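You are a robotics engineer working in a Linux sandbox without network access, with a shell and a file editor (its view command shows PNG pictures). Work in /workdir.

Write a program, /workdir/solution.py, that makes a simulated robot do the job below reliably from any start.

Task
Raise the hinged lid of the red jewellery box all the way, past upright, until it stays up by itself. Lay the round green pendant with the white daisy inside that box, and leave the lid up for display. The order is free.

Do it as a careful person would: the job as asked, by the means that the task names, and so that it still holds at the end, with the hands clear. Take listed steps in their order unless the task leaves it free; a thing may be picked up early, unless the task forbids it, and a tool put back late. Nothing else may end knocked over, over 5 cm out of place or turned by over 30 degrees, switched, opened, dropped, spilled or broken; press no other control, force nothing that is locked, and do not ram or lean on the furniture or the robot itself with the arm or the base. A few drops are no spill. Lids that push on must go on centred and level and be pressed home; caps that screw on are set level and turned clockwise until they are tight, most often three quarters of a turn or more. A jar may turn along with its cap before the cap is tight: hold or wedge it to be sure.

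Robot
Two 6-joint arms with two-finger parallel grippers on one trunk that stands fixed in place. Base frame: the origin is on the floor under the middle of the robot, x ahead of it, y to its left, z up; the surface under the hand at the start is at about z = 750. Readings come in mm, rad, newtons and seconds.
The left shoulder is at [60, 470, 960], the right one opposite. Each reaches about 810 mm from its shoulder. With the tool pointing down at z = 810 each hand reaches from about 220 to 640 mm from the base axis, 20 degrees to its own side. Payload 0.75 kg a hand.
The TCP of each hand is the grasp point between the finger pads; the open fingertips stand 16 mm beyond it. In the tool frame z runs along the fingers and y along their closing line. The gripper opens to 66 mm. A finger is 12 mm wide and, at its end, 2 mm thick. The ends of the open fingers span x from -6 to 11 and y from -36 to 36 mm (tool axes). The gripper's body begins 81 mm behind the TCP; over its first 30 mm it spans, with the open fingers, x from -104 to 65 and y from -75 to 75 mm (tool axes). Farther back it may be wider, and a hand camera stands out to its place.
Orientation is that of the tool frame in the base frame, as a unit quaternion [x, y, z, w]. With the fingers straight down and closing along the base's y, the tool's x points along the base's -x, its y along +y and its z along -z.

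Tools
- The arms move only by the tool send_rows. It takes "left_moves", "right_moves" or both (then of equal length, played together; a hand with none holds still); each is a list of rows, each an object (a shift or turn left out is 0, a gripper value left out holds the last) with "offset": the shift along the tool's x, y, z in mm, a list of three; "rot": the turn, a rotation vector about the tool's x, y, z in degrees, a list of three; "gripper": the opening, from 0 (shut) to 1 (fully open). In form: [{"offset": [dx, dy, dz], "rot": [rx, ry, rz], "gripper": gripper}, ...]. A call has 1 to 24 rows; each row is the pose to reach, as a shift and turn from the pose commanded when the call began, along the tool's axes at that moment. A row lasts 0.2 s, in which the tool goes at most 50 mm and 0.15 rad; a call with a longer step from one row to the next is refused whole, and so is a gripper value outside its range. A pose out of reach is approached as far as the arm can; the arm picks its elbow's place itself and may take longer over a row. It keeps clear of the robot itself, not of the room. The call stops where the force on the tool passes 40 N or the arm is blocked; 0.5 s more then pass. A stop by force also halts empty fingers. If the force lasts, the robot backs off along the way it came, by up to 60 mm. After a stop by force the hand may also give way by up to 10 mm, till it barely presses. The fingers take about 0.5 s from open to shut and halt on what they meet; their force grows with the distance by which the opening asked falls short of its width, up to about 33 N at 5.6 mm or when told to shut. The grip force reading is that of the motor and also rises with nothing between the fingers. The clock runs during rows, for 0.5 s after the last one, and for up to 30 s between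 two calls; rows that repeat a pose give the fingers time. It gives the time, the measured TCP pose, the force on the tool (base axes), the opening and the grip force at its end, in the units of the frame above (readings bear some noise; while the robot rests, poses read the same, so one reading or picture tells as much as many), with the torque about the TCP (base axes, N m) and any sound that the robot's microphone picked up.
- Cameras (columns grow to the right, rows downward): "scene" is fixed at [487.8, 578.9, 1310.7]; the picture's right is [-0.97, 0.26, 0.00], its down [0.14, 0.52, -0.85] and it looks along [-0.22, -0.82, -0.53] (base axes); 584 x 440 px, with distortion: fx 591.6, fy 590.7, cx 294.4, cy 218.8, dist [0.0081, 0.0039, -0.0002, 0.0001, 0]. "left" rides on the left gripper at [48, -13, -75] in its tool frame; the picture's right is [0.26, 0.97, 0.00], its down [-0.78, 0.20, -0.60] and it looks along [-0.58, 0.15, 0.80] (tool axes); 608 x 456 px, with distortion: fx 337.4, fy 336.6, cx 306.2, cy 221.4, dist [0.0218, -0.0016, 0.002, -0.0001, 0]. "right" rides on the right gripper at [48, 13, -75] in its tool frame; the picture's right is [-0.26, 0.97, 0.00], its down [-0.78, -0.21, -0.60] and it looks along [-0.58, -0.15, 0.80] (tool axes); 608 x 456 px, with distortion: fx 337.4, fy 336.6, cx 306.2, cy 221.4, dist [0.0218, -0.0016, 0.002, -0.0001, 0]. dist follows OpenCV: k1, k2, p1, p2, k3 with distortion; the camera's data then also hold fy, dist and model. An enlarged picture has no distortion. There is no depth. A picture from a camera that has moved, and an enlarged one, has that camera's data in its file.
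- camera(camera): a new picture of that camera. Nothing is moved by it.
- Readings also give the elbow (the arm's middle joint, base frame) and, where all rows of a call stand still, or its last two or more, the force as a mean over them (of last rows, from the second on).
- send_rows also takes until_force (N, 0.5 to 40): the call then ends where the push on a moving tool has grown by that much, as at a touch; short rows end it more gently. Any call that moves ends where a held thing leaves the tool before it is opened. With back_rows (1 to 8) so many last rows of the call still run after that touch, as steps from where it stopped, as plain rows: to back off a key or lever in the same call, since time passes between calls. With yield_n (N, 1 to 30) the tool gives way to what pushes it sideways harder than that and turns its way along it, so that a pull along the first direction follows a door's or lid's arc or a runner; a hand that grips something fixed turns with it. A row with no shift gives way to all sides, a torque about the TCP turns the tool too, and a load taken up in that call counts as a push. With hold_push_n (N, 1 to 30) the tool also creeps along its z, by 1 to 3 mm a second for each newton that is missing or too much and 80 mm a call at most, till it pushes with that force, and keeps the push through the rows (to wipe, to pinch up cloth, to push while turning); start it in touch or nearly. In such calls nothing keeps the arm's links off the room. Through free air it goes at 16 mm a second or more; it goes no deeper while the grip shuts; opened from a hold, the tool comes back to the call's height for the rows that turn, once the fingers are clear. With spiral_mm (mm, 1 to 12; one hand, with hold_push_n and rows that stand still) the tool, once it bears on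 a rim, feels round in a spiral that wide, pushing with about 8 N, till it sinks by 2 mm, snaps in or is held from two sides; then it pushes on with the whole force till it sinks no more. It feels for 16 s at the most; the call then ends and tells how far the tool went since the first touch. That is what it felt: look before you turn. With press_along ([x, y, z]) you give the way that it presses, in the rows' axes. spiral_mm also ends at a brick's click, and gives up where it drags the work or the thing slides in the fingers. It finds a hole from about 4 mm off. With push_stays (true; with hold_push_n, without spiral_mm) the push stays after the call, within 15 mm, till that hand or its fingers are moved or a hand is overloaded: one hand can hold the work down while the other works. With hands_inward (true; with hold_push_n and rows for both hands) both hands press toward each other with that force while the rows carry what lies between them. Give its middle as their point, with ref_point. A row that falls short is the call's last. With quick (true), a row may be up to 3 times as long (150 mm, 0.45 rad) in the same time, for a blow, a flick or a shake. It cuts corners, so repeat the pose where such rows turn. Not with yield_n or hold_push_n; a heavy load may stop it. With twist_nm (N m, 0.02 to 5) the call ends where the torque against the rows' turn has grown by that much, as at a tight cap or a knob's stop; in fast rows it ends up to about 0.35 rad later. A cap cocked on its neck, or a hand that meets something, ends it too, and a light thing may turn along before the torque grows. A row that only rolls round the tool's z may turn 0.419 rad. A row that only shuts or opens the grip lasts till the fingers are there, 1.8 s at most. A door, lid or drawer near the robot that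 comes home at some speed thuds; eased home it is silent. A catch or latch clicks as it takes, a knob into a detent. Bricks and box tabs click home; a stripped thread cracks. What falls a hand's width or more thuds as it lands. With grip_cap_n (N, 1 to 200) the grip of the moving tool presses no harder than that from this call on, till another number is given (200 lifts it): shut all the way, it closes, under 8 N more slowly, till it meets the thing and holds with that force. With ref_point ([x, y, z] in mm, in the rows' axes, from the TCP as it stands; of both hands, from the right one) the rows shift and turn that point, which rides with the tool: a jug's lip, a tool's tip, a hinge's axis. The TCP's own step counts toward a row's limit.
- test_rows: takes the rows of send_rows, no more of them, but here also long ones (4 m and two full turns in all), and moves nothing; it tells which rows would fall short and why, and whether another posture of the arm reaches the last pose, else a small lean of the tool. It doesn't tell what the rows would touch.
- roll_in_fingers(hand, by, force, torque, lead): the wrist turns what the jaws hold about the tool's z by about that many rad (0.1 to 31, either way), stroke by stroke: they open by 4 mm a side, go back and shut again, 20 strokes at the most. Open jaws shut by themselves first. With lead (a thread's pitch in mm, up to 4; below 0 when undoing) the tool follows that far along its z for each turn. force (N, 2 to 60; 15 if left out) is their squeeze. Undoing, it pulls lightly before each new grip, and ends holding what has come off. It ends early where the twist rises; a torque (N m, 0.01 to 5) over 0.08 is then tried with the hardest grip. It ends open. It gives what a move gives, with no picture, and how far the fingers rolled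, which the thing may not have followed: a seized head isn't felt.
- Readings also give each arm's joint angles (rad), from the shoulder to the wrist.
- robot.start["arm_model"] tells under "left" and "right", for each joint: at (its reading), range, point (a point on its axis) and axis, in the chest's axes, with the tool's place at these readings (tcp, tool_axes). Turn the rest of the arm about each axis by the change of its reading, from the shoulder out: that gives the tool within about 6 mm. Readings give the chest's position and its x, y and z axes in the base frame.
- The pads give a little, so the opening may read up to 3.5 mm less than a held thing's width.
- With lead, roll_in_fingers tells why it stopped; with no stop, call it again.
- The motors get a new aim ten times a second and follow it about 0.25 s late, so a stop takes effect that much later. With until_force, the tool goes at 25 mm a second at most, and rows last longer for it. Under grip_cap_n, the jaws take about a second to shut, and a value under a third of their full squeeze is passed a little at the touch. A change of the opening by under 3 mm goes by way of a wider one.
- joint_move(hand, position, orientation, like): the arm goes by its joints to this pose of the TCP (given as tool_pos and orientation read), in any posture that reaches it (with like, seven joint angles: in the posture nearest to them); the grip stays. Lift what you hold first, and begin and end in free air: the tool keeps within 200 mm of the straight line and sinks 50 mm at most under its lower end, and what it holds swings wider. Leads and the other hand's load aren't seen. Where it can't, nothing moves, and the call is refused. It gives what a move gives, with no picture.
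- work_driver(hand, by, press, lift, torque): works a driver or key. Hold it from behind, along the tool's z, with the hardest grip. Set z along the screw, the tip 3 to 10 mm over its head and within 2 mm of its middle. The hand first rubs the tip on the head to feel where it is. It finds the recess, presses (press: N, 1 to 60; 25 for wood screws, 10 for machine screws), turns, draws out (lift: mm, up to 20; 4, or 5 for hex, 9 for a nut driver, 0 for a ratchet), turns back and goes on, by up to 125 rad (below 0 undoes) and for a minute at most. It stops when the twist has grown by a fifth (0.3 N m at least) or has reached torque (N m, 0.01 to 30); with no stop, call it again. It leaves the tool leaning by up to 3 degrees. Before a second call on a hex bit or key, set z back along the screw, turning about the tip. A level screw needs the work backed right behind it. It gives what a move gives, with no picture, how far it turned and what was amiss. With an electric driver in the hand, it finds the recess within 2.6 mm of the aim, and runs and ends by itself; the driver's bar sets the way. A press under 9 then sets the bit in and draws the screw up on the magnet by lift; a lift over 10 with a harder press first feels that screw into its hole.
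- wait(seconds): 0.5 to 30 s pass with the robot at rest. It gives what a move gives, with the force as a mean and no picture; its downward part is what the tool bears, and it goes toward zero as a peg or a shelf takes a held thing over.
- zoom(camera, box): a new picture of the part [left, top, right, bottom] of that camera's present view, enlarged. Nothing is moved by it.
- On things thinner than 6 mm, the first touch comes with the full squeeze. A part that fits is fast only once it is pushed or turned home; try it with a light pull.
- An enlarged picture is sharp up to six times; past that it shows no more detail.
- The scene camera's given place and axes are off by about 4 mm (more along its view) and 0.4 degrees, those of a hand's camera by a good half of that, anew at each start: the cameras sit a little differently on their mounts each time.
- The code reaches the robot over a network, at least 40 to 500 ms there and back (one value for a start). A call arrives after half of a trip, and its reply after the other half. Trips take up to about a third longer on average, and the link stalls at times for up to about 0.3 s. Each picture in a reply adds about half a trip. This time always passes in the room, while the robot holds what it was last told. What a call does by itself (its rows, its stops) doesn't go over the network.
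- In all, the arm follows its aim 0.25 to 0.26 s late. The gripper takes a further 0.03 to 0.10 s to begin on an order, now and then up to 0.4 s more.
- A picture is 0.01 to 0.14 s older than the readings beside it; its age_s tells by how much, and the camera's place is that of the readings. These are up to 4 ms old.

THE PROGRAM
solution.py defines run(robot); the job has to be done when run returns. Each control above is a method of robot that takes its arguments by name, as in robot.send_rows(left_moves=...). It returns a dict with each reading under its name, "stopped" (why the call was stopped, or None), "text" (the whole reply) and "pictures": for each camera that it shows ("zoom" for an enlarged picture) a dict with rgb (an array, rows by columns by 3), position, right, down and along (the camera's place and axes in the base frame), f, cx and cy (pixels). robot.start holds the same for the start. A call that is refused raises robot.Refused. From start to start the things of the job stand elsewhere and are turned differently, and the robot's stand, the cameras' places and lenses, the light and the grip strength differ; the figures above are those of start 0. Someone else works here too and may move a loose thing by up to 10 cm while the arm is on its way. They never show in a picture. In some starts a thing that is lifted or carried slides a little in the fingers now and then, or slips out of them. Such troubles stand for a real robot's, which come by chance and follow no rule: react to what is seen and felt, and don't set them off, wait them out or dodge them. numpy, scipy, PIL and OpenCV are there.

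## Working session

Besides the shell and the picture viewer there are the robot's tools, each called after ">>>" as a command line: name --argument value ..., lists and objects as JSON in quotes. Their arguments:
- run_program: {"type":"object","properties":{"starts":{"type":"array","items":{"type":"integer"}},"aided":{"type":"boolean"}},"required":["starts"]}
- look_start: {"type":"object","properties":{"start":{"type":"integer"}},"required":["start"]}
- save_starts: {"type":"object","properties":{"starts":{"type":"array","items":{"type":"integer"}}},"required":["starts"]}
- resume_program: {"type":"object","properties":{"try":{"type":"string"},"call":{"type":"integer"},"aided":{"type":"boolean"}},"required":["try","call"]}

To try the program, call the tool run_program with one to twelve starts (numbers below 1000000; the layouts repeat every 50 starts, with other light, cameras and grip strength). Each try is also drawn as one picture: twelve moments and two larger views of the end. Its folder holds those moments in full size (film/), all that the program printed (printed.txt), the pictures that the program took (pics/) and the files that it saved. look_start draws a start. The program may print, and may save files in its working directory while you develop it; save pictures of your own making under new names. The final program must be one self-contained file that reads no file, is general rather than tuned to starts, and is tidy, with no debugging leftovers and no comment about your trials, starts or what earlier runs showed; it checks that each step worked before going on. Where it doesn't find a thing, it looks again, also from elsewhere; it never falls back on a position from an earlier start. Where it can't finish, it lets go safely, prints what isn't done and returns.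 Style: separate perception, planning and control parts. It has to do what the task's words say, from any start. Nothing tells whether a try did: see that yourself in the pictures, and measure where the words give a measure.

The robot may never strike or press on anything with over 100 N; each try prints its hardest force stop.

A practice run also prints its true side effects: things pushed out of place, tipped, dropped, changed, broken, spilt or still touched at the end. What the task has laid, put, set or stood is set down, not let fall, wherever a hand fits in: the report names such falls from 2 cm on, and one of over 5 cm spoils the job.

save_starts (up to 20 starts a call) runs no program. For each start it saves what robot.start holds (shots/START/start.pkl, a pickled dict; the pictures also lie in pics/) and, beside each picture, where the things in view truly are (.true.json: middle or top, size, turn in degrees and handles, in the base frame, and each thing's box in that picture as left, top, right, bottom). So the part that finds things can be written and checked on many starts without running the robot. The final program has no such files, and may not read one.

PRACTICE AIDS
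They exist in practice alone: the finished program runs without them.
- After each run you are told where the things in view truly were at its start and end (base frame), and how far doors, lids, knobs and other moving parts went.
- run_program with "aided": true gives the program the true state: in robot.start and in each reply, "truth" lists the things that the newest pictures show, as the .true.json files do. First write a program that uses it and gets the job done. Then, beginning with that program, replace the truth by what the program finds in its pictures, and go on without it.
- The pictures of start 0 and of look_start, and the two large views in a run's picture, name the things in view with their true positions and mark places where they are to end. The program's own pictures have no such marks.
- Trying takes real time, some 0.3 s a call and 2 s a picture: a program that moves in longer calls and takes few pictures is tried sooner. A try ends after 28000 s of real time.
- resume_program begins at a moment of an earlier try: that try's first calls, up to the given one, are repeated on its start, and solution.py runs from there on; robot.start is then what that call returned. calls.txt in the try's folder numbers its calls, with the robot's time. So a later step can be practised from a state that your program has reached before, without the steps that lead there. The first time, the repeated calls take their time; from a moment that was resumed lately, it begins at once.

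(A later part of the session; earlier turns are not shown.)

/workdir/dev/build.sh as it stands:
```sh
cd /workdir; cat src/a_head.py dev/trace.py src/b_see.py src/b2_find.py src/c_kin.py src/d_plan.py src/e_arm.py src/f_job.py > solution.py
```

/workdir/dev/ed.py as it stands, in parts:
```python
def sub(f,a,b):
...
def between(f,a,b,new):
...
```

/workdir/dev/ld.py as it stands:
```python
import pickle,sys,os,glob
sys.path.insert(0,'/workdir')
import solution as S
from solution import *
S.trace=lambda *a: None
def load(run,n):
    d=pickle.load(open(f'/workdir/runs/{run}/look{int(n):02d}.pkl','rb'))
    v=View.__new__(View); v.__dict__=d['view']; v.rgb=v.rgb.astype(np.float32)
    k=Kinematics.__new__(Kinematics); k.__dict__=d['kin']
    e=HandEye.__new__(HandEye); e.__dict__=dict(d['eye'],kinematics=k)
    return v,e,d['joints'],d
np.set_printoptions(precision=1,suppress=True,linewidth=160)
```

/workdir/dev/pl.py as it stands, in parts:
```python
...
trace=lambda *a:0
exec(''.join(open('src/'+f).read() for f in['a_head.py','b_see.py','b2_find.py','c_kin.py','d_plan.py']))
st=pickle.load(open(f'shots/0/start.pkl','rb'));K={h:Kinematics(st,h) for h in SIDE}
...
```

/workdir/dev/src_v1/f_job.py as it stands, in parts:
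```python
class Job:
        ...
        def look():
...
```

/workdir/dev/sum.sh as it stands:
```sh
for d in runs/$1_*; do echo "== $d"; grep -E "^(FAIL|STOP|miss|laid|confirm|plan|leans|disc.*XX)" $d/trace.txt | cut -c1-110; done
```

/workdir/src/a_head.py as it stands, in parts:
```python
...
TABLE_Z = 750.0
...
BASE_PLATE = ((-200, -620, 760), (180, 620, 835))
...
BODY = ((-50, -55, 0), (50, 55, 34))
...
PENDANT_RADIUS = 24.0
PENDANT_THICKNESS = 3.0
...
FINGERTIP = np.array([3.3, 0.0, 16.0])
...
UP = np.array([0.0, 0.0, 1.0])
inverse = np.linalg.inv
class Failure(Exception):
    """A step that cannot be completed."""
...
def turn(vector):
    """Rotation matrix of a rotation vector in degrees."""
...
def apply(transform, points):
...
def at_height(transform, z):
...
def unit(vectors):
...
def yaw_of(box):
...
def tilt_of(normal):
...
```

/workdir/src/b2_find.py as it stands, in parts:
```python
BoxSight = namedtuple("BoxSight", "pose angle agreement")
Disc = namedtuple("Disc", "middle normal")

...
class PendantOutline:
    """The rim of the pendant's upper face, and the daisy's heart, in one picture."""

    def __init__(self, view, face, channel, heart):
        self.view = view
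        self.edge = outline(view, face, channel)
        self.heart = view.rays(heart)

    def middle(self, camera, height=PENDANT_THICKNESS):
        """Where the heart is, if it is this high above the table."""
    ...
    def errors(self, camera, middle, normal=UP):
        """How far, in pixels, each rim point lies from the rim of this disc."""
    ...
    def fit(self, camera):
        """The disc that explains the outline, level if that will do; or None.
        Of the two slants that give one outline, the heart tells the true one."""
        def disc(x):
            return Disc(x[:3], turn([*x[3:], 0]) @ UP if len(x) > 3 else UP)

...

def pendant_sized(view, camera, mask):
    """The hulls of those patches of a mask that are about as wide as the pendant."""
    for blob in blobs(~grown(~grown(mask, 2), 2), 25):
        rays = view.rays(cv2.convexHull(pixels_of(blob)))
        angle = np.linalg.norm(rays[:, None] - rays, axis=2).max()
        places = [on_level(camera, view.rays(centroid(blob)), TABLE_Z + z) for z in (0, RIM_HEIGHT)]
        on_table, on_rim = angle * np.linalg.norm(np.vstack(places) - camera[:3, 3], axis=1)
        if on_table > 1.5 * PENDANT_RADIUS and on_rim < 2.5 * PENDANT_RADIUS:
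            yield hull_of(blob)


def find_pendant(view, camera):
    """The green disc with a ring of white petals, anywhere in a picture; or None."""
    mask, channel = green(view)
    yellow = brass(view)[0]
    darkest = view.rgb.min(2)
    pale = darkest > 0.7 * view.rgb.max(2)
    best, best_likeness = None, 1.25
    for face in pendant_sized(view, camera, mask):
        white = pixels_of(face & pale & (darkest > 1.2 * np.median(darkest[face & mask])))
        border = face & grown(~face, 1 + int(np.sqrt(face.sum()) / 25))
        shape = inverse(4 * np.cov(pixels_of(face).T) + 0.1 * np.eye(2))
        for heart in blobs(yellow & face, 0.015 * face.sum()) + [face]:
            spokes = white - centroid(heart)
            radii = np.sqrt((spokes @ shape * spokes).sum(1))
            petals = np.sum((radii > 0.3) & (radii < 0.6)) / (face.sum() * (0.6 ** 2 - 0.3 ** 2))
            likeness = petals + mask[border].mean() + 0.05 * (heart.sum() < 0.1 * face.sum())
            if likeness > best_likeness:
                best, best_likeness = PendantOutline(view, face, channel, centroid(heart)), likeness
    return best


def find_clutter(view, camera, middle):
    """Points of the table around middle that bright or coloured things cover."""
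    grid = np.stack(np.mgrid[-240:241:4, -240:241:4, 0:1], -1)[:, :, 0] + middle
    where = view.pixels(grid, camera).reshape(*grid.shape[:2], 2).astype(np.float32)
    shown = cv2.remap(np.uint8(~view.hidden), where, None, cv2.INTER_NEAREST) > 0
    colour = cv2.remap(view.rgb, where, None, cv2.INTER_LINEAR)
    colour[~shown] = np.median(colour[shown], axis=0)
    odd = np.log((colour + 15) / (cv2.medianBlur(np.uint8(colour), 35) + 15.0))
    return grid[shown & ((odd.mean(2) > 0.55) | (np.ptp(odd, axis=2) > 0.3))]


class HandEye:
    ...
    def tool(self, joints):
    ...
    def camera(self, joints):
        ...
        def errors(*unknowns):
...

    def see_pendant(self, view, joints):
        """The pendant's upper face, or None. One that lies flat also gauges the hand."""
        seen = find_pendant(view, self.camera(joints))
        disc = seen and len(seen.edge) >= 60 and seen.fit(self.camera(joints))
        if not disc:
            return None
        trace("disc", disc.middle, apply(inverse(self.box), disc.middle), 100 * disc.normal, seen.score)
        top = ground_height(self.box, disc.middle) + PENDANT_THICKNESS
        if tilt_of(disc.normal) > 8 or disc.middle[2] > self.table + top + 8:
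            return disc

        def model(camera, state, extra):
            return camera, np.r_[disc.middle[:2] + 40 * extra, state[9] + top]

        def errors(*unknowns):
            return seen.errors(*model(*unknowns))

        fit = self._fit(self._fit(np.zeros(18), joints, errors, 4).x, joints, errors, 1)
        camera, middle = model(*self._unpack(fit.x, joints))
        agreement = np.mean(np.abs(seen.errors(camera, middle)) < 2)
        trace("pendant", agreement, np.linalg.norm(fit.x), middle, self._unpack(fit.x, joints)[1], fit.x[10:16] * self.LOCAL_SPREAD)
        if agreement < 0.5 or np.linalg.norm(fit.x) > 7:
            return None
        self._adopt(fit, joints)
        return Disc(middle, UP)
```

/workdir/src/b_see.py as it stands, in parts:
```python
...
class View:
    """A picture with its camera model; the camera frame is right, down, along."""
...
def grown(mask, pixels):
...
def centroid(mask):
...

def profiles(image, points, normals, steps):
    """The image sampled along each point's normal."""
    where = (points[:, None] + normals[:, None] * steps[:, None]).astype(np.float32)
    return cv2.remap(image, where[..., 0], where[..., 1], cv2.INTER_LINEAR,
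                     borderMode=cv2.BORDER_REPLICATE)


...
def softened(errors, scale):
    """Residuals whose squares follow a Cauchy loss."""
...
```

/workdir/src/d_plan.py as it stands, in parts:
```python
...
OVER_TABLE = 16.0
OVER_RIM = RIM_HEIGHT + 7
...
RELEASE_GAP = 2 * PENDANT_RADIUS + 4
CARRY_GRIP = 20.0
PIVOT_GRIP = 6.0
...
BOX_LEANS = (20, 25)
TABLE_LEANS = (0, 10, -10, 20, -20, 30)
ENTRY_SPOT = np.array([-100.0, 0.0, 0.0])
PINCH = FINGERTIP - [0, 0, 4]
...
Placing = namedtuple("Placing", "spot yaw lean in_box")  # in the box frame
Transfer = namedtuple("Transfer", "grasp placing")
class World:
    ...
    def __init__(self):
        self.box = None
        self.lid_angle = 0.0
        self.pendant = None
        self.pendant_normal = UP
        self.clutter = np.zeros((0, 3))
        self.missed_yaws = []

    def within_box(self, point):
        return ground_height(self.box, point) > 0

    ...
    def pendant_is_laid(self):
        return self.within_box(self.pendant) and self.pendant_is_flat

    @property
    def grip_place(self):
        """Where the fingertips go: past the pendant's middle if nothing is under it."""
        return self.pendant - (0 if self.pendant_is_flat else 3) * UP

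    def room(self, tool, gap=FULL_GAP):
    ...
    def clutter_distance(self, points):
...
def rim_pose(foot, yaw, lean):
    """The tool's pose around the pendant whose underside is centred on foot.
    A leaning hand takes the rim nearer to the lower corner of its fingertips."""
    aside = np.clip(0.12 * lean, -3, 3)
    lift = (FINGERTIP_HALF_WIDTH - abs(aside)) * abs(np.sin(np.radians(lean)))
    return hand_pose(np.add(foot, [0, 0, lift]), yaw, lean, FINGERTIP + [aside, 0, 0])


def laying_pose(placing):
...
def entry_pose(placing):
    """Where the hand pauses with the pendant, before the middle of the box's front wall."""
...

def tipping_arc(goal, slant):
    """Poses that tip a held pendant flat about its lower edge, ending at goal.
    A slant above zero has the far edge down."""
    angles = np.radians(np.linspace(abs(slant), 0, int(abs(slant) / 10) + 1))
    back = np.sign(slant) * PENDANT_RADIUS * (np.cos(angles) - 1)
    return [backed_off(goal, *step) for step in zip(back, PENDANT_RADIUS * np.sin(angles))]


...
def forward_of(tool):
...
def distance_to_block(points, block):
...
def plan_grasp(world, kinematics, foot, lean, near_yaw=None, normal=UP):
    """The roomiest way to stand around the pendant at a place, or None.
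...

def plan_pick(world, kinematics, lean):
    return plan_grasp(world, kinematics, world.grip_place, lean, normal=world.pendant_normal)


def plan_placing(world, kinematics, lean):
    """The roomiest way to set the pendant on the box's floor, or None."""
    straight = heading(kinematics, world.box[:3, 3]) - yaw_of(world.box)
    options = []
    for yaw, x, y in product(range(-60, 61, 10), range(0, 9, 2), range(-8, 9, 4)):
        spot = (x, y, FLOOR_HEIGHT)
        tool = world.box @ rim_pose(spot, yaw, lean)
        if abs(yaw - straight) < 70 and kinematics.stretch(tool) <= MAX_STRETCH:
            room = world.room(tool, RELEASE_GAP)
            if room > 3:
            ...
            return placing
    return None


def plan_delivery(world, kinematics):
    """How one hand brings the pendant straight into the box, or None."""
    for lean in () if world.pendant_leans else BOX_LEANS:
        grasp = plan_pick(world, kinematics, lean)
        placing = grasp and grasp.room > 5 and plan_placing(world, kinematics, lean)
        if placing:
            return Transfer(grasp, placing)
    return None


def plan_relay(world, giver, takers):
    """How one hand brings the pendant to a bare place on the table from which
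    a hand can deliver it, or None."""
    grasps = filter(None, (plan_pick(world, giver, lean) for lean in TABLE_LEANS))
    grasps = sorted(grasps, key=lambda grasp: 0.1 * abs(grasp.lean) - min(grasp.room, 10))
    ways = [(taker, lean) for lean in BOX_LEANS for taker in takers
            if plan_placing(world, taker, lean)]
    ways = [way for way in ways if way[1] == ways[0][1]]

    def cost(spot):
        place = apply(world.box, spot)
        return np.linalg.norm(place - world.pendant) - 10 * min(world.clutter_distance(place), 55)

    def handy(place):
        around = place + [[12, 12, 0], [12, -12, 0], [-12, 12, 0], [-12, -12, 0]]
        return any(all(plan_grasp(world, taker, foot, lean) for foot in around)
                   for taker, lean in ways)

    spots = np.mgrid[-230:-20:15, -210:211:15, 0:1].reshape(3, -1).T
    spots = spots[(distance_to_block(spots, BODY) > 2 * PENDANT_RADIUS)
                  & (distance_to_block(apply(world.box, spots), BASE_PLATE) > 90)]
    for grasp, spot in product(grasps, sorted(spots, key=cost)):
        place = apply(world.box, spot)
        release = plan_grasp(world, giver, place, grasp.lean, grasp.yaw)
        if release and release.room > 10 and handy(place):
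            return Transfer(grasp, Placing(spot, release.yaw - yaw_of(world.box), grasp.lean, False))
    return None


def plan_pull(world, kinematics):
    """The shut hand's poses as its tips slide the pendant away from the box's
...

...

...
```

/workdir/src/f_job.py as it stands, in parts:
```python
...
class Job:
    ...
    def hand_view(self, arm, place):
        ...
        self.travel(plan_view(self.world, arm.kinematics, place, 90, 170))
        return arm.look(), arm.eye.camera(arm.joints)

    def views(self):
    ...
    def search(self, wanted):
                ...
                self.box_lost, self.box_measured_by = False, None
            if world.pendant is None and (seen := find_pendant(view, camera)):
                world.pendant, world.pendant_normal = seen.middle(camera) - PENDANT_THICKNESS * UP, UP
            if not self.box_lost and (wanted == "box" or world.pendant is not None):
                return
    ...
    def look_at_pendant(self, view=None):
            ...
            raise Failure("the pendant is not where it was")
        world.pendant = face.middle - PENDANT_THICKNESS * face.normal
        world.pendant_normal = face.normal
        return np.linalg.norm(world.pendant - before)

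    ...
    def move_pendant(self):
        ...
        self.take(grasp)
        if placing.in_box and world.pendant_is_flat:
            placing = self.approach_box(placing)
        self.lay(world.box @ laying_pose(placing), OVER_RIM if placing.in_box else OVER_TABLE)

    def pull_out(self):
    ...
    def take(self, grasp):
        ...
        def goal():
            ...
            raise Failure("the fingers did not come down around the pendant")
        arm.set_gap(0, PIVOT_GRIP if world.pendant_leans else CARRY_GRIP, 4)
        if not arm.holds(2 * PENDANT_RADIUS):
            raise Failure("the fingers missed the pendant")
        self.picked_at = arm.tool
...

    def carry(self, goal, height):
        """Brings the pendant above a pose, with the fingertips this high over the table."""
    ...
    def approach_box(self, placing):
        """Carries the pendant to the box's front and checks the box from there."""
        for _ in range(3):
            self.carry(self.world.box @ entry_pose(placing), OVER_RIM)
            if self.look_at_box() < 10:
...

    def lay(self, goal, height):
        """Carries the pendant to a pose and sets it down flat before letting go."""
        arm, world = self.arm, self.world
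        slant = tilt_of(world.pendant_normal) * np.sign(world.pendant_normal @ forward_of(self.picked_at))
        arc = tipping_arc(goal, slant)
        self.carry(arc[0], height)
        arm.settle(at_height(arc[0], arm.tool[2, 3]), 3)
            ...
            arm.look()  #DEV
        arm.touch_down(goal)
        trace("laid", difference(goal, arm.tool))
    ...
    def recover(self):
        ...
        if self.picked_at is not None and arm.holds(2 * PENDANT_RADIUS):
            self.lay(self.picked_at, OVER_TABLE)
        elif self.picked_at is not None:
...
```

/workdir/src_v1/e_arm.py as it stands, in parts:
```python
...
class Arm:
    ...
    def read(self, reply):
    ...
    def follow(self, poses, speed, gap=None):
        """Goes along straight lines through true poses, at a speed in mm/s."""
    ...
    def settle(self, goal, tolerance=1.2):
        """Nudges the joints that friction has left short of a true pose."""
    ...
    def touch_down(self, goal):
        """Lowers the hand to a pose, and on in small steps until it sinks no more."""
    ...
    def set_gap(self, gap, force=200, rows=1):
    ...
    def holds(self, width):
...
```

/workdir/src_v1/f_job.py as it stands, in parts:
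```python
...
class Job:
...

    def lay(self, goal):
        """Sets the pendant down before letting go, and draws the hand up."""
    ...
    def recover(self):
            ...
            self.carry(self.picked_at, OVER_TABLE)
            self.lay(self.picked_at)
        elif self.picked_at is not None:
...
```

>>> run_program --starts '[2,4,9,30]'

```text
start 2: the program ran to its end; ended at 221 s after 145 calls; force stops 0; side effects: none; picture: runs/015_start2/film.png
truly, at the start (base frame, mm): red jewellery box lid middle [389.0, 70.0, 788.0], turned to -0.0 degrees (shut 0.0, open 105.0); daisy pendant middle [323.0, -216.0, 751.0], turned -77.0 degrees; red jewellery box inside top [390.0, 70.0, 755.0], turned -90.0 degrees; red jewellery box middle [390.0, 70.0, 767.0], turned -90.0 degrees; fine paint brush middle [486.0, -170.0, 753.0], turned 117.0 degrees; flat paint brush middle [405.0, 285.0, 754.0], turned -98.0 degrees; half-painted pendant middle [450.0, -51.0, 751.0], turned -90.0 degrees; green paint jar lid middle [502.0, -147.0, 755.0], turned -90.0 degrees; green paint jar middle [518.0, -120.0, 768.0], turned -98.0 degrees; resin brush middle [438.0, 285.0, 753.0], turned -94.0 degrees; blue paint jar lid middle [525.0, -325.0, 785.0], turned -80.0 degrees; mixing dish middle [540.0, 250.0, 763.0], turned -60.0 degrees; blue paint jar middle [525.0, -325.0, 768.0], turned -80.0 degrees; wooden liner brush middle [415.0, -395.0, 753.0], turned 103.0 degrees; red and white earring middle [597.0, -224.0, 751.0], turned 122.0 degrees; yellow paint jar lid middle [655.0, 78.0, 785.0], turned -68.0 degrees
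truly, at the end (base frame, mm): red jewellery box lid middle [460.0, 67.0, 834.0], turned to 103.9 degrees (shut 0.0, open 105.0); daisy pendant middle [402.0, 61.0, 756.0], turned -25.0 degrees; red jewellery box inside top [393.0, 66.0, 755.0], turned -90.0 degrees; wooden liner brush middle [415.0, -395.0, 753.0], turned 103.0 degrees; flat paint brush middle [405.0, 285.0, 754.0], turned -98.0 degrees; yellow pendant middle [480.0, 510.0, 805.0], turned -90.0 degrees; banding wheel middle [480.0, 510.0, 798.0], turned to -0.0 degrees (shut 0.0, open 360.0); resin brush middle [438.0, 285.0, 753.0], turned -94.0 degrees; sponge middle [430.0, -550.0, 766.0]; cotton bud middle [485.0, -410.0, 752.0], turned 70.0 degrees; pencil middle [380.0, 570.0, 754.0], turned -86.0 degrees; blue paint jar lid middle [525.0, -325.0, 785.0], turned -80.0 degrees; banding wheel base middle [480.0, 510.0, 768.0], turned -90.0 degrees; cotton bud middle [508.0, -435.0, 752.0], turned 81.0 degrees; blue paint jar middle [525.0, -325.0, 768.0], turned -80.0 degrees; necklace middle [522.0, -512.0, 752.0], turned -90.0 degrees
truly, parts that move: red jewellery box lid turns from 0 (shut) to 105 (open) degrees: -0 at the start, -0 to 105 on the way, 103.9 at the end; banding wheel turns from 0 (shut) to 360 (open) degrees: -0 at the start, -0 to -0 on the way, -0 at the end
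stopped in row 12 (right hand): the held thing left the tool; the commanded pose is now the measured one
stopped in row 18 (right hand): the held thing left the tool; the commanded pose is now the measured one
the pendant has moved
stopped in row 11 (left hand): the held thing left the tool; the commanded pose is now the measured one
stopped in row 5 (left hand): the held thing left the tool; the commanded pose is now the measured one
done

start 4: the program ran to its end; ended at 263 s after 126 calls; force stops 0; side effects: daisy pendant was let fall 4 cm into its place; picture: runs/015_start4/film.png
truly, at the start (base frame, mm): red jewellery box lid middle [389.0, 70.0, 788.0], turned to -0.0 degrees (shut 0.0, open 105.0); daisy pendant middle [350.0, -75.0, 751.0], turned -89.0 degrees; red jewellery box inside top [390.0, 70.0, 755.0], turned -90.0 degrees; flat paint brush middle [405.0, 285.0, 754.0], turned -98.0 degrees; resin brush middle [438.0, 285.0, 753.0], turned -94.0 degrees; red jewellery box middle [390.0, 70.0, 767.0], turned -90.0 degrees; half-painted pendant middle [450.0, -51.0, 751.0], turned -90.0 degrees; mixing dish middle [540.0, 250.0, 763.0], turned -60.0 degrees; green paint jar middle [518.0, -120.0, 768.0], turned -98.0 degrees; fine paint brush middle [486.0, -170.0, 753.0], turned 117.0 degrees; green paint jar lid middle [502.0, -147.0, 755.0], turned -90.0 degrees; orange paint jar lid middle [664.0, 153.0, 785.0], turned -124.0 degrees; yellow pendant middle [480.0, 510.0, 805.0], turned -90.0 degrees; yellow paint jar lid middle [655.0, 78.0, 785.0], turned -68.0 degrees; square pendant blank middle [600.0, 360.0, 752.0], turned -84.0 degrees; banding wheel middle [480.0, 510.0, 798.0], turned to -0.0 degrees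 (shut 0.0, open 360.0)
truly, at the end (base frame, mm): red jewellery box lid middle [463.0, 71.0, 833.0], turned to 104.8 degrees (shut 0.0, open 105.0); red jewellery box inside top [395.0, 71.0, 755.0], turned -90.0 degrees; wooden liner brush middle [415.0, -395.0, 753.0], turned 103.0 degrees; flat paint brush middle [405.0, 285.0, 754.0], turned -98.0 degrees; resin brush middle [438.0, 285.0, 753.0], turned -94.0 degrees; sponge middle [430.0, -550.0, 766.0]; cotton bud middle [485.0, -410.0, 752.0], turned 70.0 degrees; blue paint jar lid middle [525.0, -325.0, 785.0], turned -80.0 degrees; cotton bud middle [508.0, -435.0, 752.0], turned 81.0 degrees; blue paint jar middle [525.0, -325.0, 768.0], turned -80.0 degrees; necklace middle [522.0, -512.0, 752.0], turned -90.0 degrees; mixing dish middle [540.0, 250.0, 763.0], turned -60.0 degrees; water glass middle [600.0, -415.0, 787.0], turned -90.0 degrees; fine paint brush middle [486.0, -170.0, 753.0], turned 117.0 degrees; green paint jar lid middle [502.0, -147.0, 755.0], turned -90.0 degrees; red jewellery box middle [395.0, 71.0, 767.0], turned -90.0 degrees
truly, parts that move: red jewellery box lid turns from 0 (shut) to 105 (open) degrees: -0 at the start, -0 to 105 on the way, 104.8 at the end; banding wheel turns from 0 (shut) to 360 (open) degrees: -0 at the start, -0 to -0 on the way, -0 at the end; hair dryer switch slides from 0 (shut) to 24 (open) mm: -0 at the start, -0 to -0 on the way, -0 at the end
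dropped at -9.3
dev drop 1
the pendant is nowhere to be seen
the pendant is nowhere to be seen
the pendant is nowhere to be seen
NOT DONE

start 9: the program ran to its end; ended at 167 s after 118 calls; force stops 0; side effects: daisy pendant was let fall 4 cm into its place; picture: runs/015_start9/film.png
truly, at the start (base frame, mm): red jewellery box lid middle [439.0, 120.0, 788.0], turned to -0.0 degrees (shut 0.0, open 105.0); daisy pendant middle [295.0, -70.0, 751.0], turned -49.0 degrees; red jewellery box inside top [440.0, 120.0, 755.0], turned -90.0 degrees; flat paint brush middle [455.0, 335.0, 754.0], turned -98.0 degrees; resin brush middle [488.0, 335.0, 753.0], turned -94.0 degrees; red jewellery box middle [440.0, 120.0, 767.0], turned -90.0 degrees; mixing dish middle [590.0, 300.0, 763.0], turned -60.0 degrees; half-painted pendant middle [500.0, -1.0, 751.0], turned -90.0 degrees; yellow pendant middle [530.0, 560.0, 805.0], turned -90.0 degrees; banding wheel middle [530.0, 560.0, 798.0], turned to -0.0 degrees (shut 0.0, open 360.0); fine paint brush middle [536.0, -120.0, 753.0], turned 117.0 degrees; green paint jar middle [568.0, -70.0, 768.0], turned -98.0 degrees; green paint jar lid middle [552.0, -97.0, 755.0], turned -90.0 degrees; banding wheel base middle [530.0, 560.0, 768.0], turned -90.0 degrees; square pendant blank middle [650.0, 410.0, 752.0], turned -84.0 degrees; pencil middle [430.0, 620.0, 754.0], turned -86.0 degrees
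truly, at the end (base frame, mm): red jewellery box lid middle [514.0, 117.0, 833.0], turned to 105.0 degrees (shut 0.0, open 105.0); daisy pendant middle [450.0, 109.0, 756.0], turned 7.0 degrees; red jewellery box inside top [446.0, 117.0, 755.0], turned -90.0 degrees; flat paint brush middle [455.0, 335.0, 754.0], turned -98.0 degrees; wooden liner brush middle [465.0, -345.0, 753.0], turned 103.0 degrees; sponge middle [480.0, -500.0, 766.0]; resin brush middle [488.0, 335.0, 753.0], turned -94.0 degrees; cotton bud middle [535.0, -360.0, 752.0], turned 70.0 degrees; cotton bud middle [558.0, -385.0, 752.0], turned 81.0 degrees; blue paint jar lid middle [575.0, -275.0, 785.0], turned -80.0 degrees; necklace middle [572.0, -462.0, 752.0], turned -90.0 degrees; blue paint jar middle [575.0, -275.0, 768.0], turned -80.0 degrees; red jewellery box middle [446.0, 117.0, 767.0], turned -90.0 degrees; mixing dish middle [590.0, 300.0, 763.0], turned -60.0 degrees; water glass middle [650.0, -365.0, 787.0], turned -90.0 degrees; fine paint brush middle [536.0, -120.0, 753.0], turned 117.0 degrees
truly, parts that move: red jewellery box lid turns from 0 (shut) to 105 (open) degrees: -0 at the start, -0 to 105 on the way, 105 at the end; banding wheel turns from 0 (shut) to 360 (open) degrees: -0 at the start, -0 to -0 on the way, -0 at the end
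stopped in row 13 (left hand): the held thing left the tool; the commanded pose is now the measured one
dropped at -17.4
dev drop 1
stopped in row 10 (left hand): the held thing left the tool; the commanded pose is now the measured one
done

start 30: the program ran to its end; ended at 115 s after 62 calls; force stops 0; side effects: none; picture: runs/015_start30/film.png
truly, at the start (base frame, mm): red jewellery box lid middle [439.0, 70.0, 788.0], turned to -0.0 degrees (shut 0.0, open 105.0); daisy pendant middle [326.0, -44.0, 751.0], turned -92.0 degrees; red jewellery box inside top [440.0, 70.0, 755.0], turned -90.0 degrees; half-painted pendant middle [500.0, -51.0, 751.0], turned -90.0 degrees; red jewellery box middle [440.0, 70.0, 767.0], turned -90.0 degrees; green paint jar middle [568.0, -120.0, 768.0], turned -98.0 degrees; fine paint brush middle [536.0, -170.0, 753.0], turned 117.0 degrees; green paint jar lid middle [552.0, -147.0, 755.0], turned -90.0 degrees; flat paint brush middle [455.0, 285.0, 754.0], turned -98.0 degrees; resin brush middle [488.0, 285.0, 753.0], turned -94.0 degrees; mixing dish middle [590.0, 250.0, 763.0], turned -60.0 degrees; blue paint jar lid middle [575.0, -325.0, 785.0], turned -80.0 degrees; blue paint jar middle [575.0, -325.0, 768.0], turned -80.0 degrees; red and white earring middle [647.0, -224.0, 751.0], turned 122.0 degrees; wooden liner brush middle [465.0, -395.0, 753.0], turned 103.0 degrees; white paint jar lid middle [722.0, 5.0, 785.0], turned -98.0 degrees
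truly, at the end (base frame, mm): red jewellery box lid middle [517.0, 73.0, 833.0], turned to 105.0 degrees (shut 0.0, open 105.0); daisy pendant middle [391.0, 67.0, 772.0], turned -78.0 degrees; red jewellery box inside top [449.0, 73.0, 755.0], turned -90.0 degrees; wooden liner brush middle [465.0, -395.0, 753.0], turned 103.0 degrees; flat paint brush middle [455.0, 285.0, 754.0], turned -98.0 degrees; resin brush middle [488.0, 285.0, 753.0], turned -94.0 degrees; sponge middle [480.0, -550.0, 766.0]; cotton bud middle [535.0, -410.0, 752.0], turned 70.0 degrees; blue paint jar lid middle [575.0, -325.0, 785.0], turned -80.0 degrees; cotton bud middle [558.0, -435.0, 752.0], turned 81.0 degrees; blue paint jar middle [575.0, -325.0, 768.0], turned -80.0 degrees; necklace middle [572.0, -512.0, 752.0], turned -90.0 degrees; mixing dish middle [590.0, 250.0, 763.0], turned -60.0 degrees; fine paint brush middle [536.0, -170.0, 753.0], turned 117.0 degrees; water glass middle [650.0, -415.0, 787.0], turned -90.0 degrees; red jewellery box middle [449.0, 73.0, 767.0], turned -90.0 degrees
truly, parts that move: red jewellery box lid turns from 0 (shut) to 105 (open) degrees: -0 at the start, -0 to 105 on the way, 105 at the end
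the pendant is not where it was
stopped in row 6 (left hand): the held thing left the tool; the commanded pose is now the measured one
the pendant is out of reach
the pendant is out of reach
the pendant is out of reach
NOT DONE
```

```bash
cd /workdir && sh dev/sum.sh 015; cat > dev/t4.py <<'EOF'
exec(open('dev/ld.py').read())
for r in sorted(glob.glob('runs/'+sys.argv[1])):
  r=r[5:]
  for a in sorted(glob.glob(f'runs/{r}/look??.pkl')):
    n=int(a[-6:-4]); v,e,j,d=load(r,n); cam=e.camera(j)
    if not 43<d['gap']<50: continue
    p=find_pendant(v,cam); D=p and len(p.edge)>60 and p.fit(cam)
    if D:
        T=e.tool(j); o=apply(inverse(T),D.middle)-FINGERTIP
        if np.linalg.norm(o)<20: print(r,n,'gap %.1f'%d['gap'],'tool',o,'z %.0f'%D.middle[2],'tilt %.0f'%tilt_of(D.normal))
EOF
sh dev/build.sh; python3 dev/t4.py '01[345]*'
```

```text
== runs/015_start2
leans [30.0 45.0 25.0] 0.42
plan right 65.48 20 39.32 [8.0 8.0 5.0] 40 20 True
plan right 63.97 20 44.91 [8.0 8.0 5.0] 40 20 True
miss [-0.6 1.6 -0.1]
STOP [308.9 -109.6 771.4] 20.80 [7.3 10.5 -6.4]
FAIL stopped in row 12 (right hand): the held thing left the tool; the commanded pose is now the measured one
plan right 54.79 20 32.59 [8.0 8.0 5.0] 40 20 True
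plan right 54.80 20 31.50 [8.0 8.0 5.0] 40 20 True
miss [-1.3 0.7 -0.3]
STOP [291.5 57.9 783.7] 20.90 [5.9 20.6 -3.8]
FAIL stopped in row 18 (right hand): the held thing left the tool; the commanded pose is now the measured one
plan left -71.48 20 11.46 [8.0 -8.0 5.0] -40 20 True
plan left -161.28 20 14.56 [8.0 -4.0 5.0] -40 20 True
FAIL the pendant has moved
plan left -145.29 20 15.25 [8.0 -4.0 5.0] -40 20 True
plan left -155.42 20 25.50 [8.0 -4.0 5.0] -40 20 True
miss [-0.7 -0.8 0.3]
STOP [247.9 75.7 774.2] 7.20 [-4.4 4.3 1.4]
FAIL stopped in row 11 (left hand): the held thing left the tool; the commanded pose is now the measured one
plan left -145.09 20 18.81 [8.0 -4.0 5.0] -40 20 True
plan left -145.06 20 18.67 [8.0 -4.0 5.0] -40 20 True
miss [-0.3 -4.8 -0.4]
miss [0.3 2.3 0.3]
STOP [321.8 60.3 790.2] 27.30 [3.4 -5.5 -3.0]
FAIL stopped in row 5 (left hand): the held thing left the tool; the commanded pose is now the measured one
plan left -19.45 20 19.14 [8.0 -4.0 5.0] -40 20 True
plan left -19.41 20 19.50 [8.0 -4.0 5.0] -40 20 True
miss [-1.5 1.5 -1.1]
laid [-1.4 0.0 0.7 0.3 0.1 0.1]
confirm [6.9 -2.1 5.1] 105.04
== runs/015_start30
leans [30.0 45.0 30.0] -1.02
plan left -62.41 20 30.88 [6.0 -4.0 5.0] -40 20 True
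plan left -63.49 20 41.56 [6.0 -4.0 5.0] -40 20 True
FAIL the pendant is not where it was
plan left -47.22 20 25.91 [6.0 -4.0 5.0] -40 20 True
plan left -57.14 20 21.00 [6.0 -4.0 5.0] -40 20 True
miss [-1.1 -0.0 0.0]
STOP [390.6 69.0 794.3] 22.40 [0.2 1.0 -1.2]
FAIL stopped in row 6 (left hand): the held thing left the tool; the commanded pose is now the measured one
plan left -81.53 20 20.75 [6.0 -4.0 5.0] -40 20 True
FAIL the pendant is out of reach
FAIL the pendant is out of reach
FAIL the pendant is out of reach
== runs/015_start4
leans [30.0 45.0 25.0] -0.06
plan right 54.57 20 39.13 [8.0 4.0 5.0] 40 20 True
plan right 53.75 20 40.49 [8.0 4.0 5.0] 40 20 True
miss [-1.3 -1.7 -0.1]
FAIL dev drop 1
FAIL the pendant is nowhere to be seen
FAIL the pendant is nowhere to be seen
FAIL the pendant is nowhere to be seen
== runs/015_start9
leans [30.0 45.0 25.0] 0.51
plan left -66.39 20 25.76 [8.0 -8.0 5.0] -40 20 True
plan left -66.32 20 23.57 [8.0 -8.0 5.0] -40 20 True
miss [-3.6 -0.5 -0.7]
miss [-0.0 -1.5 -0.1]
STOP [334.2 44.9 788.2] 30.80 [-8.2 15.6 2.8]
FAIL stopped in row 13 (left hand): the held thing left the tool; the commanded pose is now the measured one
plan left -58.77 20 34.13 [8.0 -8.0 5.0] -40 20 True
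plan left -58.77 20 33.74 [8.0 -8.0 5.0] -40 20 True
miss [-1.0 -0.7 0.2]
FAIL dev drop 1
plan left -77.55 20 16.89 [8.0 -8.0 5.0] -40 20 True
plan left 2.38 10 2.16 [-110.0 -15.0 0.0] 7.84 10 False
miss [-0.8 -0.2 0.5]
laid [-1.4 1.7 -0.6 0.7 0.4 0.1]
plan left -52.51 20 21.20 [8.0 -8.0 5.0] -40 20 True
plan left -42.89 20 28.46 [8.0 -8.0 5.0] -40 20 True
miss [-1.8 -0.9 -0.3]
STOP [460.7 106.5 794.3] 11.30 [2.9 -2.0 0.7]
FAIL stopped in row 10 (left hand): the held thing left the tool; the commanded pose is now the measured one
confirm [2.6 -6.8 4.9] 105.92
013_start15 12 gap 46.9 tool [ 1.  -0.2 -0.6] z 797 tilt 0
013_start15 13 gap 46.9 tool [ 0.5 -0.2 -1.9] z 761 tilt 0
013_start23 9 gap 47.1 tool [ 1.8  0.2 -1.6] z 795 tilt 0
013_start24 9 gap 47.1 tool [ 1.4  0.  -3.4] z 754 tilt 0
013_start24 15 gap 46.8 tool [ 2.7 -0.1 -2.8] z 793 tilt 0
013_start24 16 gap 46.8 tool [ 2.6 -0.1 -2.7] z 758 tilt 0
013_start3 24 gap 46.7 tool [ 3.  -0.  -1.9] z 796 tilt 0
013_start3 25 gap 46.7 tool [ 2.9 -0.1 -1.8] z 758 tilt 0
014_start11 9 gap 47.1 tool [ 3.9 -0.  -2.1] z 795 tilt 0
014_start2 9 gap 46.5 tool [ 3.1  0.  -2.1] z 793 tilt 0
014_start30 10 gap 46.9 tool [ 1.2 -0.  -1.7] z 793 tilt 0
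014_start30 11 gap 46.9 tool [ 1.6 -0.1 -2.2] z 753 tilt 0
014_start30 23 gap 47.0 tool [ 2.4 -0.1 -1.8] z 795 tilt 0
014_start30 39 gap 46.7 tool [ 0.2 -0.  -1.4] z 794 tilt 0
014_start30 40 gap 46.6 tool [ 0.3 -0.1 -1.7] z 753 tilt 0
014_start30 49 gap 47.0 tool [ 2.4  0.  -1.7] z 794 tilt 0
014_start30 71 gap 47.1 tool [ 2.3  0.1 -1.6] z 794 tilt 0
014_start4 14 gap 47.1 tool [ 1.   0.1 -1.4] z 796 tilt 0
014_start7 9 gap 46.8 tool [ 4.3  0.1 -2.6] z 796 tilt 0
014_start9 12 gap 47.0 tool [ 2.7 -0.2 -2.1] z 795 tilt 0
015_start2 32 gap 47.2 tool [ 3.1 -0.1 -3. ] z 795 tilt 0
015_start2 39 gap 46.8 tool [ 2.8 -0.1 -1.6] z 796 tilt 0
015_start2 40 gap 47.0 tool [ 2.3 -0.2 -2.5] z 759 tilt 0
015_start30 11 gap 46.9 tool [ 3.2 -0.1 -2.8] z 795 tilt 0
015_start4 9 gap 47.0 tool [ 3.   0.1 -2.4] z 796 tilt 0
015_start9 16 gap 46.8 tool [ 4.2  0.  -2.3] z 794 tilt 0
015_start9 23 gap 47.3 tool [ 4.3 -0.  -3.6] z 778 tilt 47
015_start9 24 gap 47.3 tool [ 4.1 -0.  -4.2] z 761 tilt 21
015_start9 25 gap 47.3 tool [ 3.5 -0.  -4.3] z 754 tilt 4
015_start9 30 gap 46.9 tool [ 4.5 -0.2 -2.9] z 794 tilt 0
```

```bash
cd /workdir && python3 dev/lk.py 015_start4 3 9 10 11 015_start9:21 015_start9:23 015_start9:24 015_start30:12 015_start30:13 015_start30:14; cat > dev/t5.py <<'EOF'
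exec(open('dev/ld.py').read())
import json
names=set()
for s in range(40):
    st=pickle.load(open(f'shots/{s}/start.pkl','rb'))
    for c in('left','right','scene'):
        for t in json.load(open(f'shots/{s}/pics/000_{c}.true.json'))['things']:
            if 'blank' in t['name'] or 'pendant' in t['name']: names.add((t['name'],tuple(t['size'])))
            if 'blank' in t['name'] and c=='left' and 'square' in t['name']:
                v=View(st['pictures'][c]); b=t['box'] if 'box' in t else [x for k,x in t.items() if 'box' in k][0]
                x,y=int((b[0]+b[2])/2),int((b[1]+b[3])/2)
                p=v.rgb[y,x]; q=np.median(v.rgb[20:150,200:400].reshape(-1,3),0)
                print(s,c,p,100*p/p[0],'table',q,100*q/q[0])
print(names)
for r,n,xy in(('014_start4',15,(335,30)),('014_start4',16,(357,88))):
    v,*_=load(r,n); p=v.rgb[xy[1],xy[0]]; q=v.rgb[xy[1],xy[0]+130]; print(p,100*p/p[0],q,100*q/q[0])
EOF
python3 dev/t5.py
```

```text
4 left [131.5 110.9  85.4] [100.   84.3  64.9] table [79.5 71.8 66.5] [100.   90.3  83.7]
8 left [175.7 156.8 123.3] [100.   89.3  70.2] table [96.3 91.6 84.6] [100.   95.1  87.9]
9 left [150.2 134.6 105.6] [100.   89.6  70.3] table [78.1 74.7 69.5] [100.   95.7  89. ]
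11 left [117.3 104.2  81.4] [100.   88.8  69.4] table [63.7 60.1 55.6] [100.   94.3  87.2]
16 left [159.  135.5 105.8] [100.   85.2  66.5] table [75.7 69.9 65.4] [100.   92.3  86.4]
20 left [123.7 109.5  83.6] [100.   88.6  67.6] table [70.6 68.  62.9] [100.   96.4  89.1]
24 left [197.4 167.5 126.2] [100.   84.8  63.9] table [105.1  93.8  82.6] [100.   89.2  78.5]
37 left [154.6 140.  109. ] [100.   90.6  70.5] table [78.6 73.6 66.4] [100.   93.6  84.4]
{('half-painted pendant', (66.0, 66.0, 3.0)), ('square pendant blank', (52.0, 52.0, 4.0)), ('yellow pendant', (56.0, 56.0, 3.0)), ('daisy pendant', (48.0, 48.0, 3.0))}
[213.8 183.  140.9] [100.   85.6  65.9] [107.8  98.6  88.3] [100.   91.5  82. ]
[227.  197.8 150.9] [100.   87.1  66.5] [122.6 108.9  96.5] [100.   88.8  78.7]
```

View /workdir/dev/m.png

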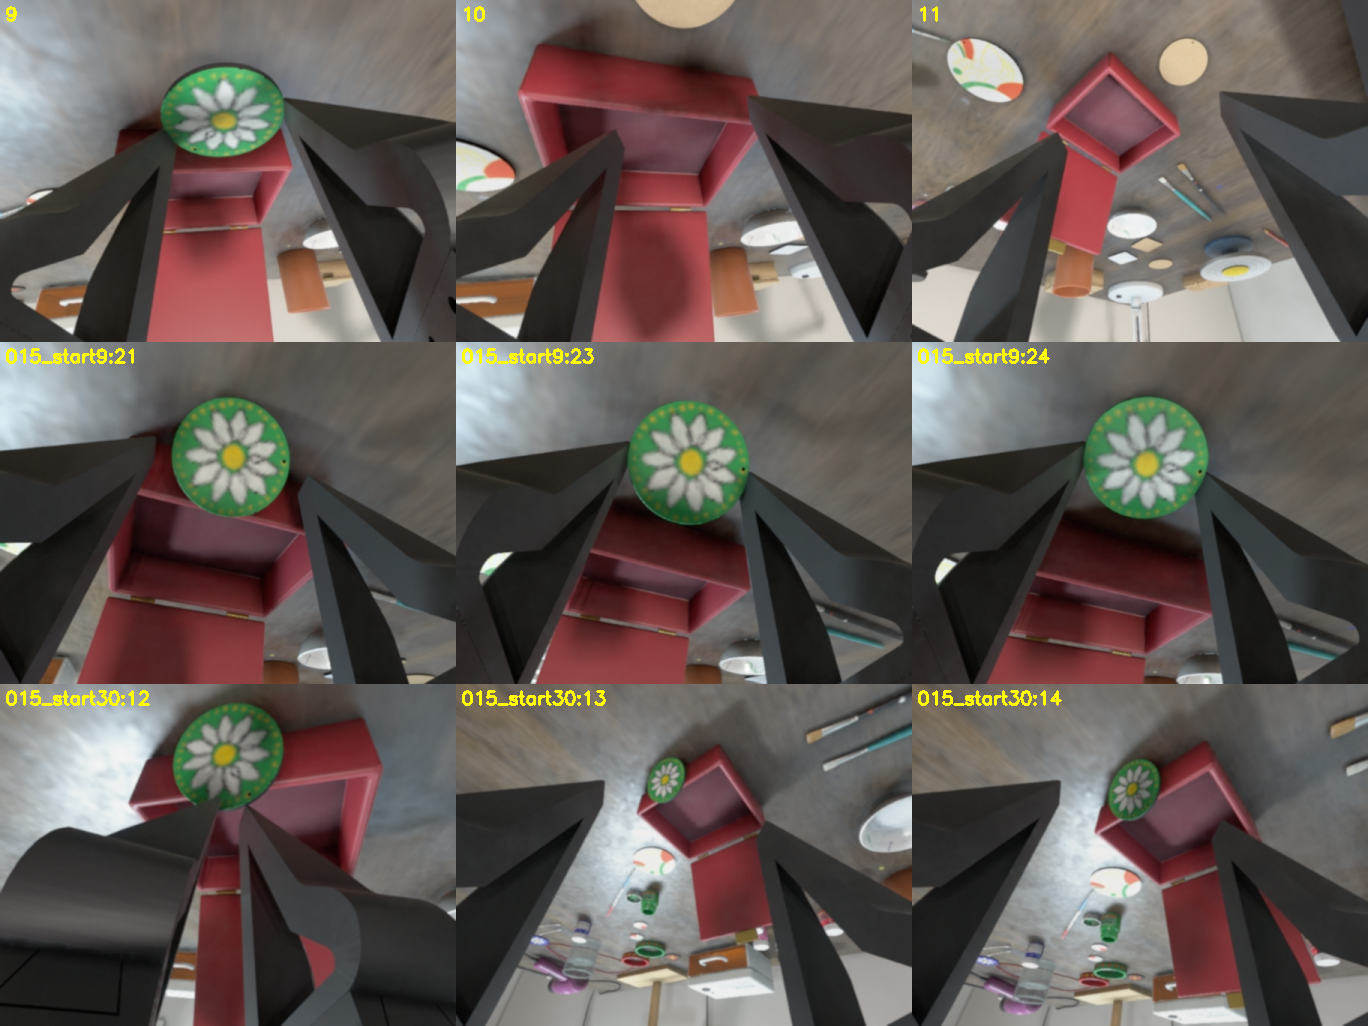

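```bash
cd /workdir && python3 - <<'EOF'
exec(open('dev/ed.py').read())
sub('b_see.py','def profiles(','''def bare_wood(view):
    r, g, b = view.rgb.transpose(2, 0, 1)
    channel = g - b
    warmth = channel / (g + 5)
    mask = ((channel > 3 + 1.5 * np.median(channel[~view.hidden])) & (r > g) & (r - g < 1.3 * channel)
            & (warmth > 0.07 + np.median(warmth[~view.hidden])))
    return grown(~grown(~mask, 2), 2) & ~view.hidden, channel


def profiles(''')
f='b2_find.py'
sub(f,'''    def __init__(self, view, face, channel, heart):
        self.view = view
''','''    def __init__(self, view, face, channel, heart, painted=True):
        self.view = view
        self.painted = painted
''')
sub(f,'"middle normal")','"middle normal painted")')
between(f,'        def disc(x):','def pendant_sized','''        def normal(x):
            return turn([*x[3:], 0]) @ UP if len(x) > 3 else UP

        def residuals(x, scale):
            return softened(self.errors(camera, x[:3], normal(x)), scale)

        if len(self.edge) < 60:
            return None
        best, best_score = None, 0.45
        for height, *tilt in ((3,), (37,), (22, 50, 0), (22, -50, 0), (22, 0, 50), (22, 0, -50)):
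            x = np.r_[self.middle(camera, height), tilt]
            for scale in (4, 1):
                x = least_squares(residuals, x, args=(scale,), method="lm", max_nfev=200).x
            off_heart = self.view.f * np.linalg.norm(self.heart - unit(apply(inverse(camera), x[:3])))
            score = (np.mean(np.abs(self.errors(camera, x[:3], normal(x))) < 1)
                     - 0.2 * np.tanh(off_heart / 4) - 0.05 * bool(tilt))
            if score > best_score and -12 < x[2] - TABLE_Z < 55 and normal(x)[2] > -0.1:
                best, best_score = Disc(x[:3], normal(x), self.painted), score
        self.score = best_score  #DEV
        return best


''')
sub(f,'def find_pendant(view, camera):','def find_daisy(view, camera):')
sub(f,'def find_clutter','''def find_back(view, camera, near):
    """A bare wooden disc of the pendant's size around a place, or None."""
    mask, channel = bare_wood(view)
    for face in pendant_sized(view, camera, mask):
        seen = PendantOutline(view, face, channel, centroid(face), painted=False)
        if (mask[face].mean() > 0.8 and np.linalg.norm(seen.middle(camera) - near) < 250
                and seen.fit(camera)):
            return seen
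    return None


def find_pendant(view, camera, dropped_at):
    """The pendant's outline, or None. Once dropped, it may show its back."""
    seen = find_daisy(view, camera)
    return seen if seen or dropped_at is None else find_back(view, camera, dropped_at)


def find_clutter''')
sub(f,'def see_pendant(self, view, joints):','def see_pendant(self, view, joints, dropped_at):')
sub(f,'''        seen = find_pendant(view, self.camera(joints))
        disc = seen and len(seen.edge) >= 60 and seen.fit''','''        seen = find_pendant(view, self.camera(joints), dropped_at)
        disc = seen and seen.fit''')
sub(f,'return Disc(middle, UP)','return Disc(middle, UP, disc.painted)')

f='d_plan.py'
sub(f,'''        self.pendant_normal = UP
''','''        self.pendant_normal = UP
        self.face_up = True
        self.dropped_at = None
        self.particular = True
''')
sub(f,'''        return self.within_box(self.pendant) and self.pendant_is_flat
''','''        """Whether it lies in the box: flat and face up, unless that was given up."""
        neat = self.pendant_is_flat and self.face_up
        return self.within_box(self.pendant) and (neat or not self.particular)
''')
sub(f,'''        """Where the fingertips go: past the pendant's middle if nothing is under it."""
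        return self.pendant - (0 if self.pendant_is_flat else 3) * UP
''','''        """Where the fingertips go: past the middle of a pendant that a wall
        bears, and a little away from that wall."""
        if self.pendant_is_flat:
            return self.pendant
        return self.pendant + self.pendant_normal * [5, 5, 0] - 3 * UP
''')
sub(f,'aside = np.clip(0.12 * lean, -3, 3)','aside = 0.12 * lean')
between(f,'def plan_delivery','def plan_pull','''def plan_delivery(world, kinematics):
    """How one hand brings the pendant straight to its place in the box, or None."""
    inside = world.within_box(world.pendant)
    if (world.pendant_leans and not inside) or (world.particular and not world.face_up):
        return None
    for lean in BOX_LEANS:
        grasps = plan_picks(world, kinematics, TABLE_LEANS if world.pendant_leans else [lean])
        if grasps and (grasps[0].room > 5 or not world.pendant_is_flat):
            placing = plan_placing(world, kinematics, lean)
            if placing:
                return Transfer(grasps[0], placing)
    return None


def plan_relay(world, giver, takers):
    """How one hand brings the pendant to a bare place on the table from which
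    a hand can deliver it, turning it face up on the way if it can; or None."""
    moves = [(grasp, grasp.lean) for grasp in plan_picks(world, giver, TABLE_LEANS)]
    if world.particular and not world.face_up:
        moves[:0] = [(grasp, grasp.lean - TURN_OVER) for grasp in plan_picks(world, giver, STEEP_LEANS)]
    ways = [(taker, lean) for lean in BOX_LEANS for taker in takers
            if plan_placing(world, taker, lean)]
    ways = [way for way in ways if way[1] == ways[0][1]]

    def cost(spot):
        place = apply(world.box, spot)
        return np.linalg.norm(place - world.pendant) - 10 * min(world.clutter_distance(place), 55)

    def handy(place):
        around = place + [[12, 12, 0], [12, -12, 0], [-12, 12, 0], [-12, -12, 0]]
        return any(all(plan_grasp(world, taker, foot, lean) for foot in around)
                   for taker, lean in ways)

    spots = np.mgrid[-230:-20:15, -210:211:15, 0:1].reshape(3, -1).T
    spots = spots[(distance_to_block(spots, BODY) > 2 * PENDANT_RADIUS)
                  & (distance_to_block(apply(world.box, spots), BASE_PLATE) > 90)]
    for (grasp, lean), spot in product(moves, sorted(spots, key=cost)):
        place = apply(world.box, spot)
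        release = plan_grasp(world, giver, place, lean, grasp.yaw)
        if release and release.room > 10 and handy(place):
            return Transfer(grasp, Placing(spot, release.yaw - yaw_of(world.box), lean, False))
    return None


''')
between(f,'def plan_pick(','def plan_placing','''def plan_picks(world, kinematics, leans):
    """The ways to take the pendant where it is, the best first."""
    grasps = [plan_grasp(world, kinematics, world.grip_place, lean, normal=world.pendant_normal)
              for lean in leans]
    return sorted(filter(None, grasps), key=lambda grasp: 0.1 * abs(grasp.lean) - min(grasp.room, 10))


''')
sub(f,'ENTRY_SPOT = ','STEEP_LEANS = (45, 40)\nTURN_OVER = 70\nENTRY_SPOT = ')
sub(f,'''def tipping_arc(goal, slant):
    """Poses that tip a held pendant flat about its lower edge, ending at goal.
    A slant above zero has the far edge down."""
    angles = np.radians(np.linspace(abs(slant), 0, int(abs(slant) / 10) + 1))
''','''def tipping_arc(goal, facing):
    """Poses, ending at goal, that tip a held pendant about its lower edge until
    the painted side, which looks along facing at first, looks up."""
    slant = np.arctan2(facing @ forward_of(goal), facing[2])
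    angles = np.linspace(abs(slant), 0, int(abs(np.degrees(slant)) / 10) + 1)
''')

f='f_job.py'
sub(f,'''(seen := find_pendant(view, camera)):
                world.pendant, world.pendant_normal = seen.middle(camera) - PENDANT_THICKNESS * UP, UP
''','''(seen := find_pendant(view, camera, world.dropped_at)):
                world.note_pendant(Disc(seen.middle(camera), UP, seen.painted))
''')
sub(f,'arm.joints)\n        if face is None','arm.joints, world.dropped_at)\n        if face is None')
sub(f,'''        world.pendant = face.middle - PENDANT_THICKNESS * face.normal
        world.pendant_normal = face.normal
''','''        world.note_pendant(face)
''')
sub('d_plan.py','    def within_box','''    def note_pendant(self, upper_face):
        self.pendant = upper_face.middle - PENDANT_THICKNESS * upper_face.normal
        self.pendant_normal, self.face_up = upper_face.normal, upper_face.painted

    def within_box''')
sub(f,'PIVOT_GRIP if world.pendant_leans else CARRY_GRIP','CARRY_GRIP')
between(f,'        slant = tilt_of','        arm.touch_down(goal)','''        facing = world.pendant_normal * (1 if world.face_up else -1)
        facing = goal[:3, :3] @ self.picked_at[:3, :3].T @ facing
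        arc = tipping_arc(goal, facing) if facing[2] > -0.6 else [goal]
        self.carry(arc[0], height)
        arm.settle(at_height(arc[0], arm.tool[2, 3]), 3)
        if len(arc) > 1:
            arm.look()  #DEV
            arm.follow(arc[:1], 25)
            arm.set_gap(0, PIVOT_GRIP)
            arm.look()  #DEV
            arm.follow(arc[:-1], 15)
            arm.look()  #DEV
''')
sub(f,'''        if placing.in_box and world.pendant_is_flat:
            placing = self.approach_box(placing)
        self.lay(world.box @ laying_pose(placing), OVER_RIM if placing.in_box else OVER_TABLE)
''','''        if placing.in_box and world.pendant_is_flat:
            placing = self.approach_box(placing)
        self.lay(world.box @ laying_pose(placing))
''')
between(f,'    def carry','        if not arm.holds(2 * PENDANT_RADIUS):\n            raise Failure("the pendant slipped','''    def carry(self, goal):
        """Brings the pendant above a pose, no higher than need be."""
        arm, world = self.arm, self.world
        arm.follow(plan_carry(world, arm.tool, goal, self.picked_at), 70)
''')
sub(f,'self.carry(self.world.box @ entry_pose(placing), OVER_RIM)','self.carry(self.world.box @ entry_pose(placing))')
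sub(f,'def lay(self, goal, height)','def lay(self, goal)')
sub(f,'self.carry(arc[0], height)','self.carry(arc[0])')
sub(f,'self.lay(self.picked_at, OVER_TABLE)','self.lay(self.picked_at)')
EOF
```

```text
(no output)
```

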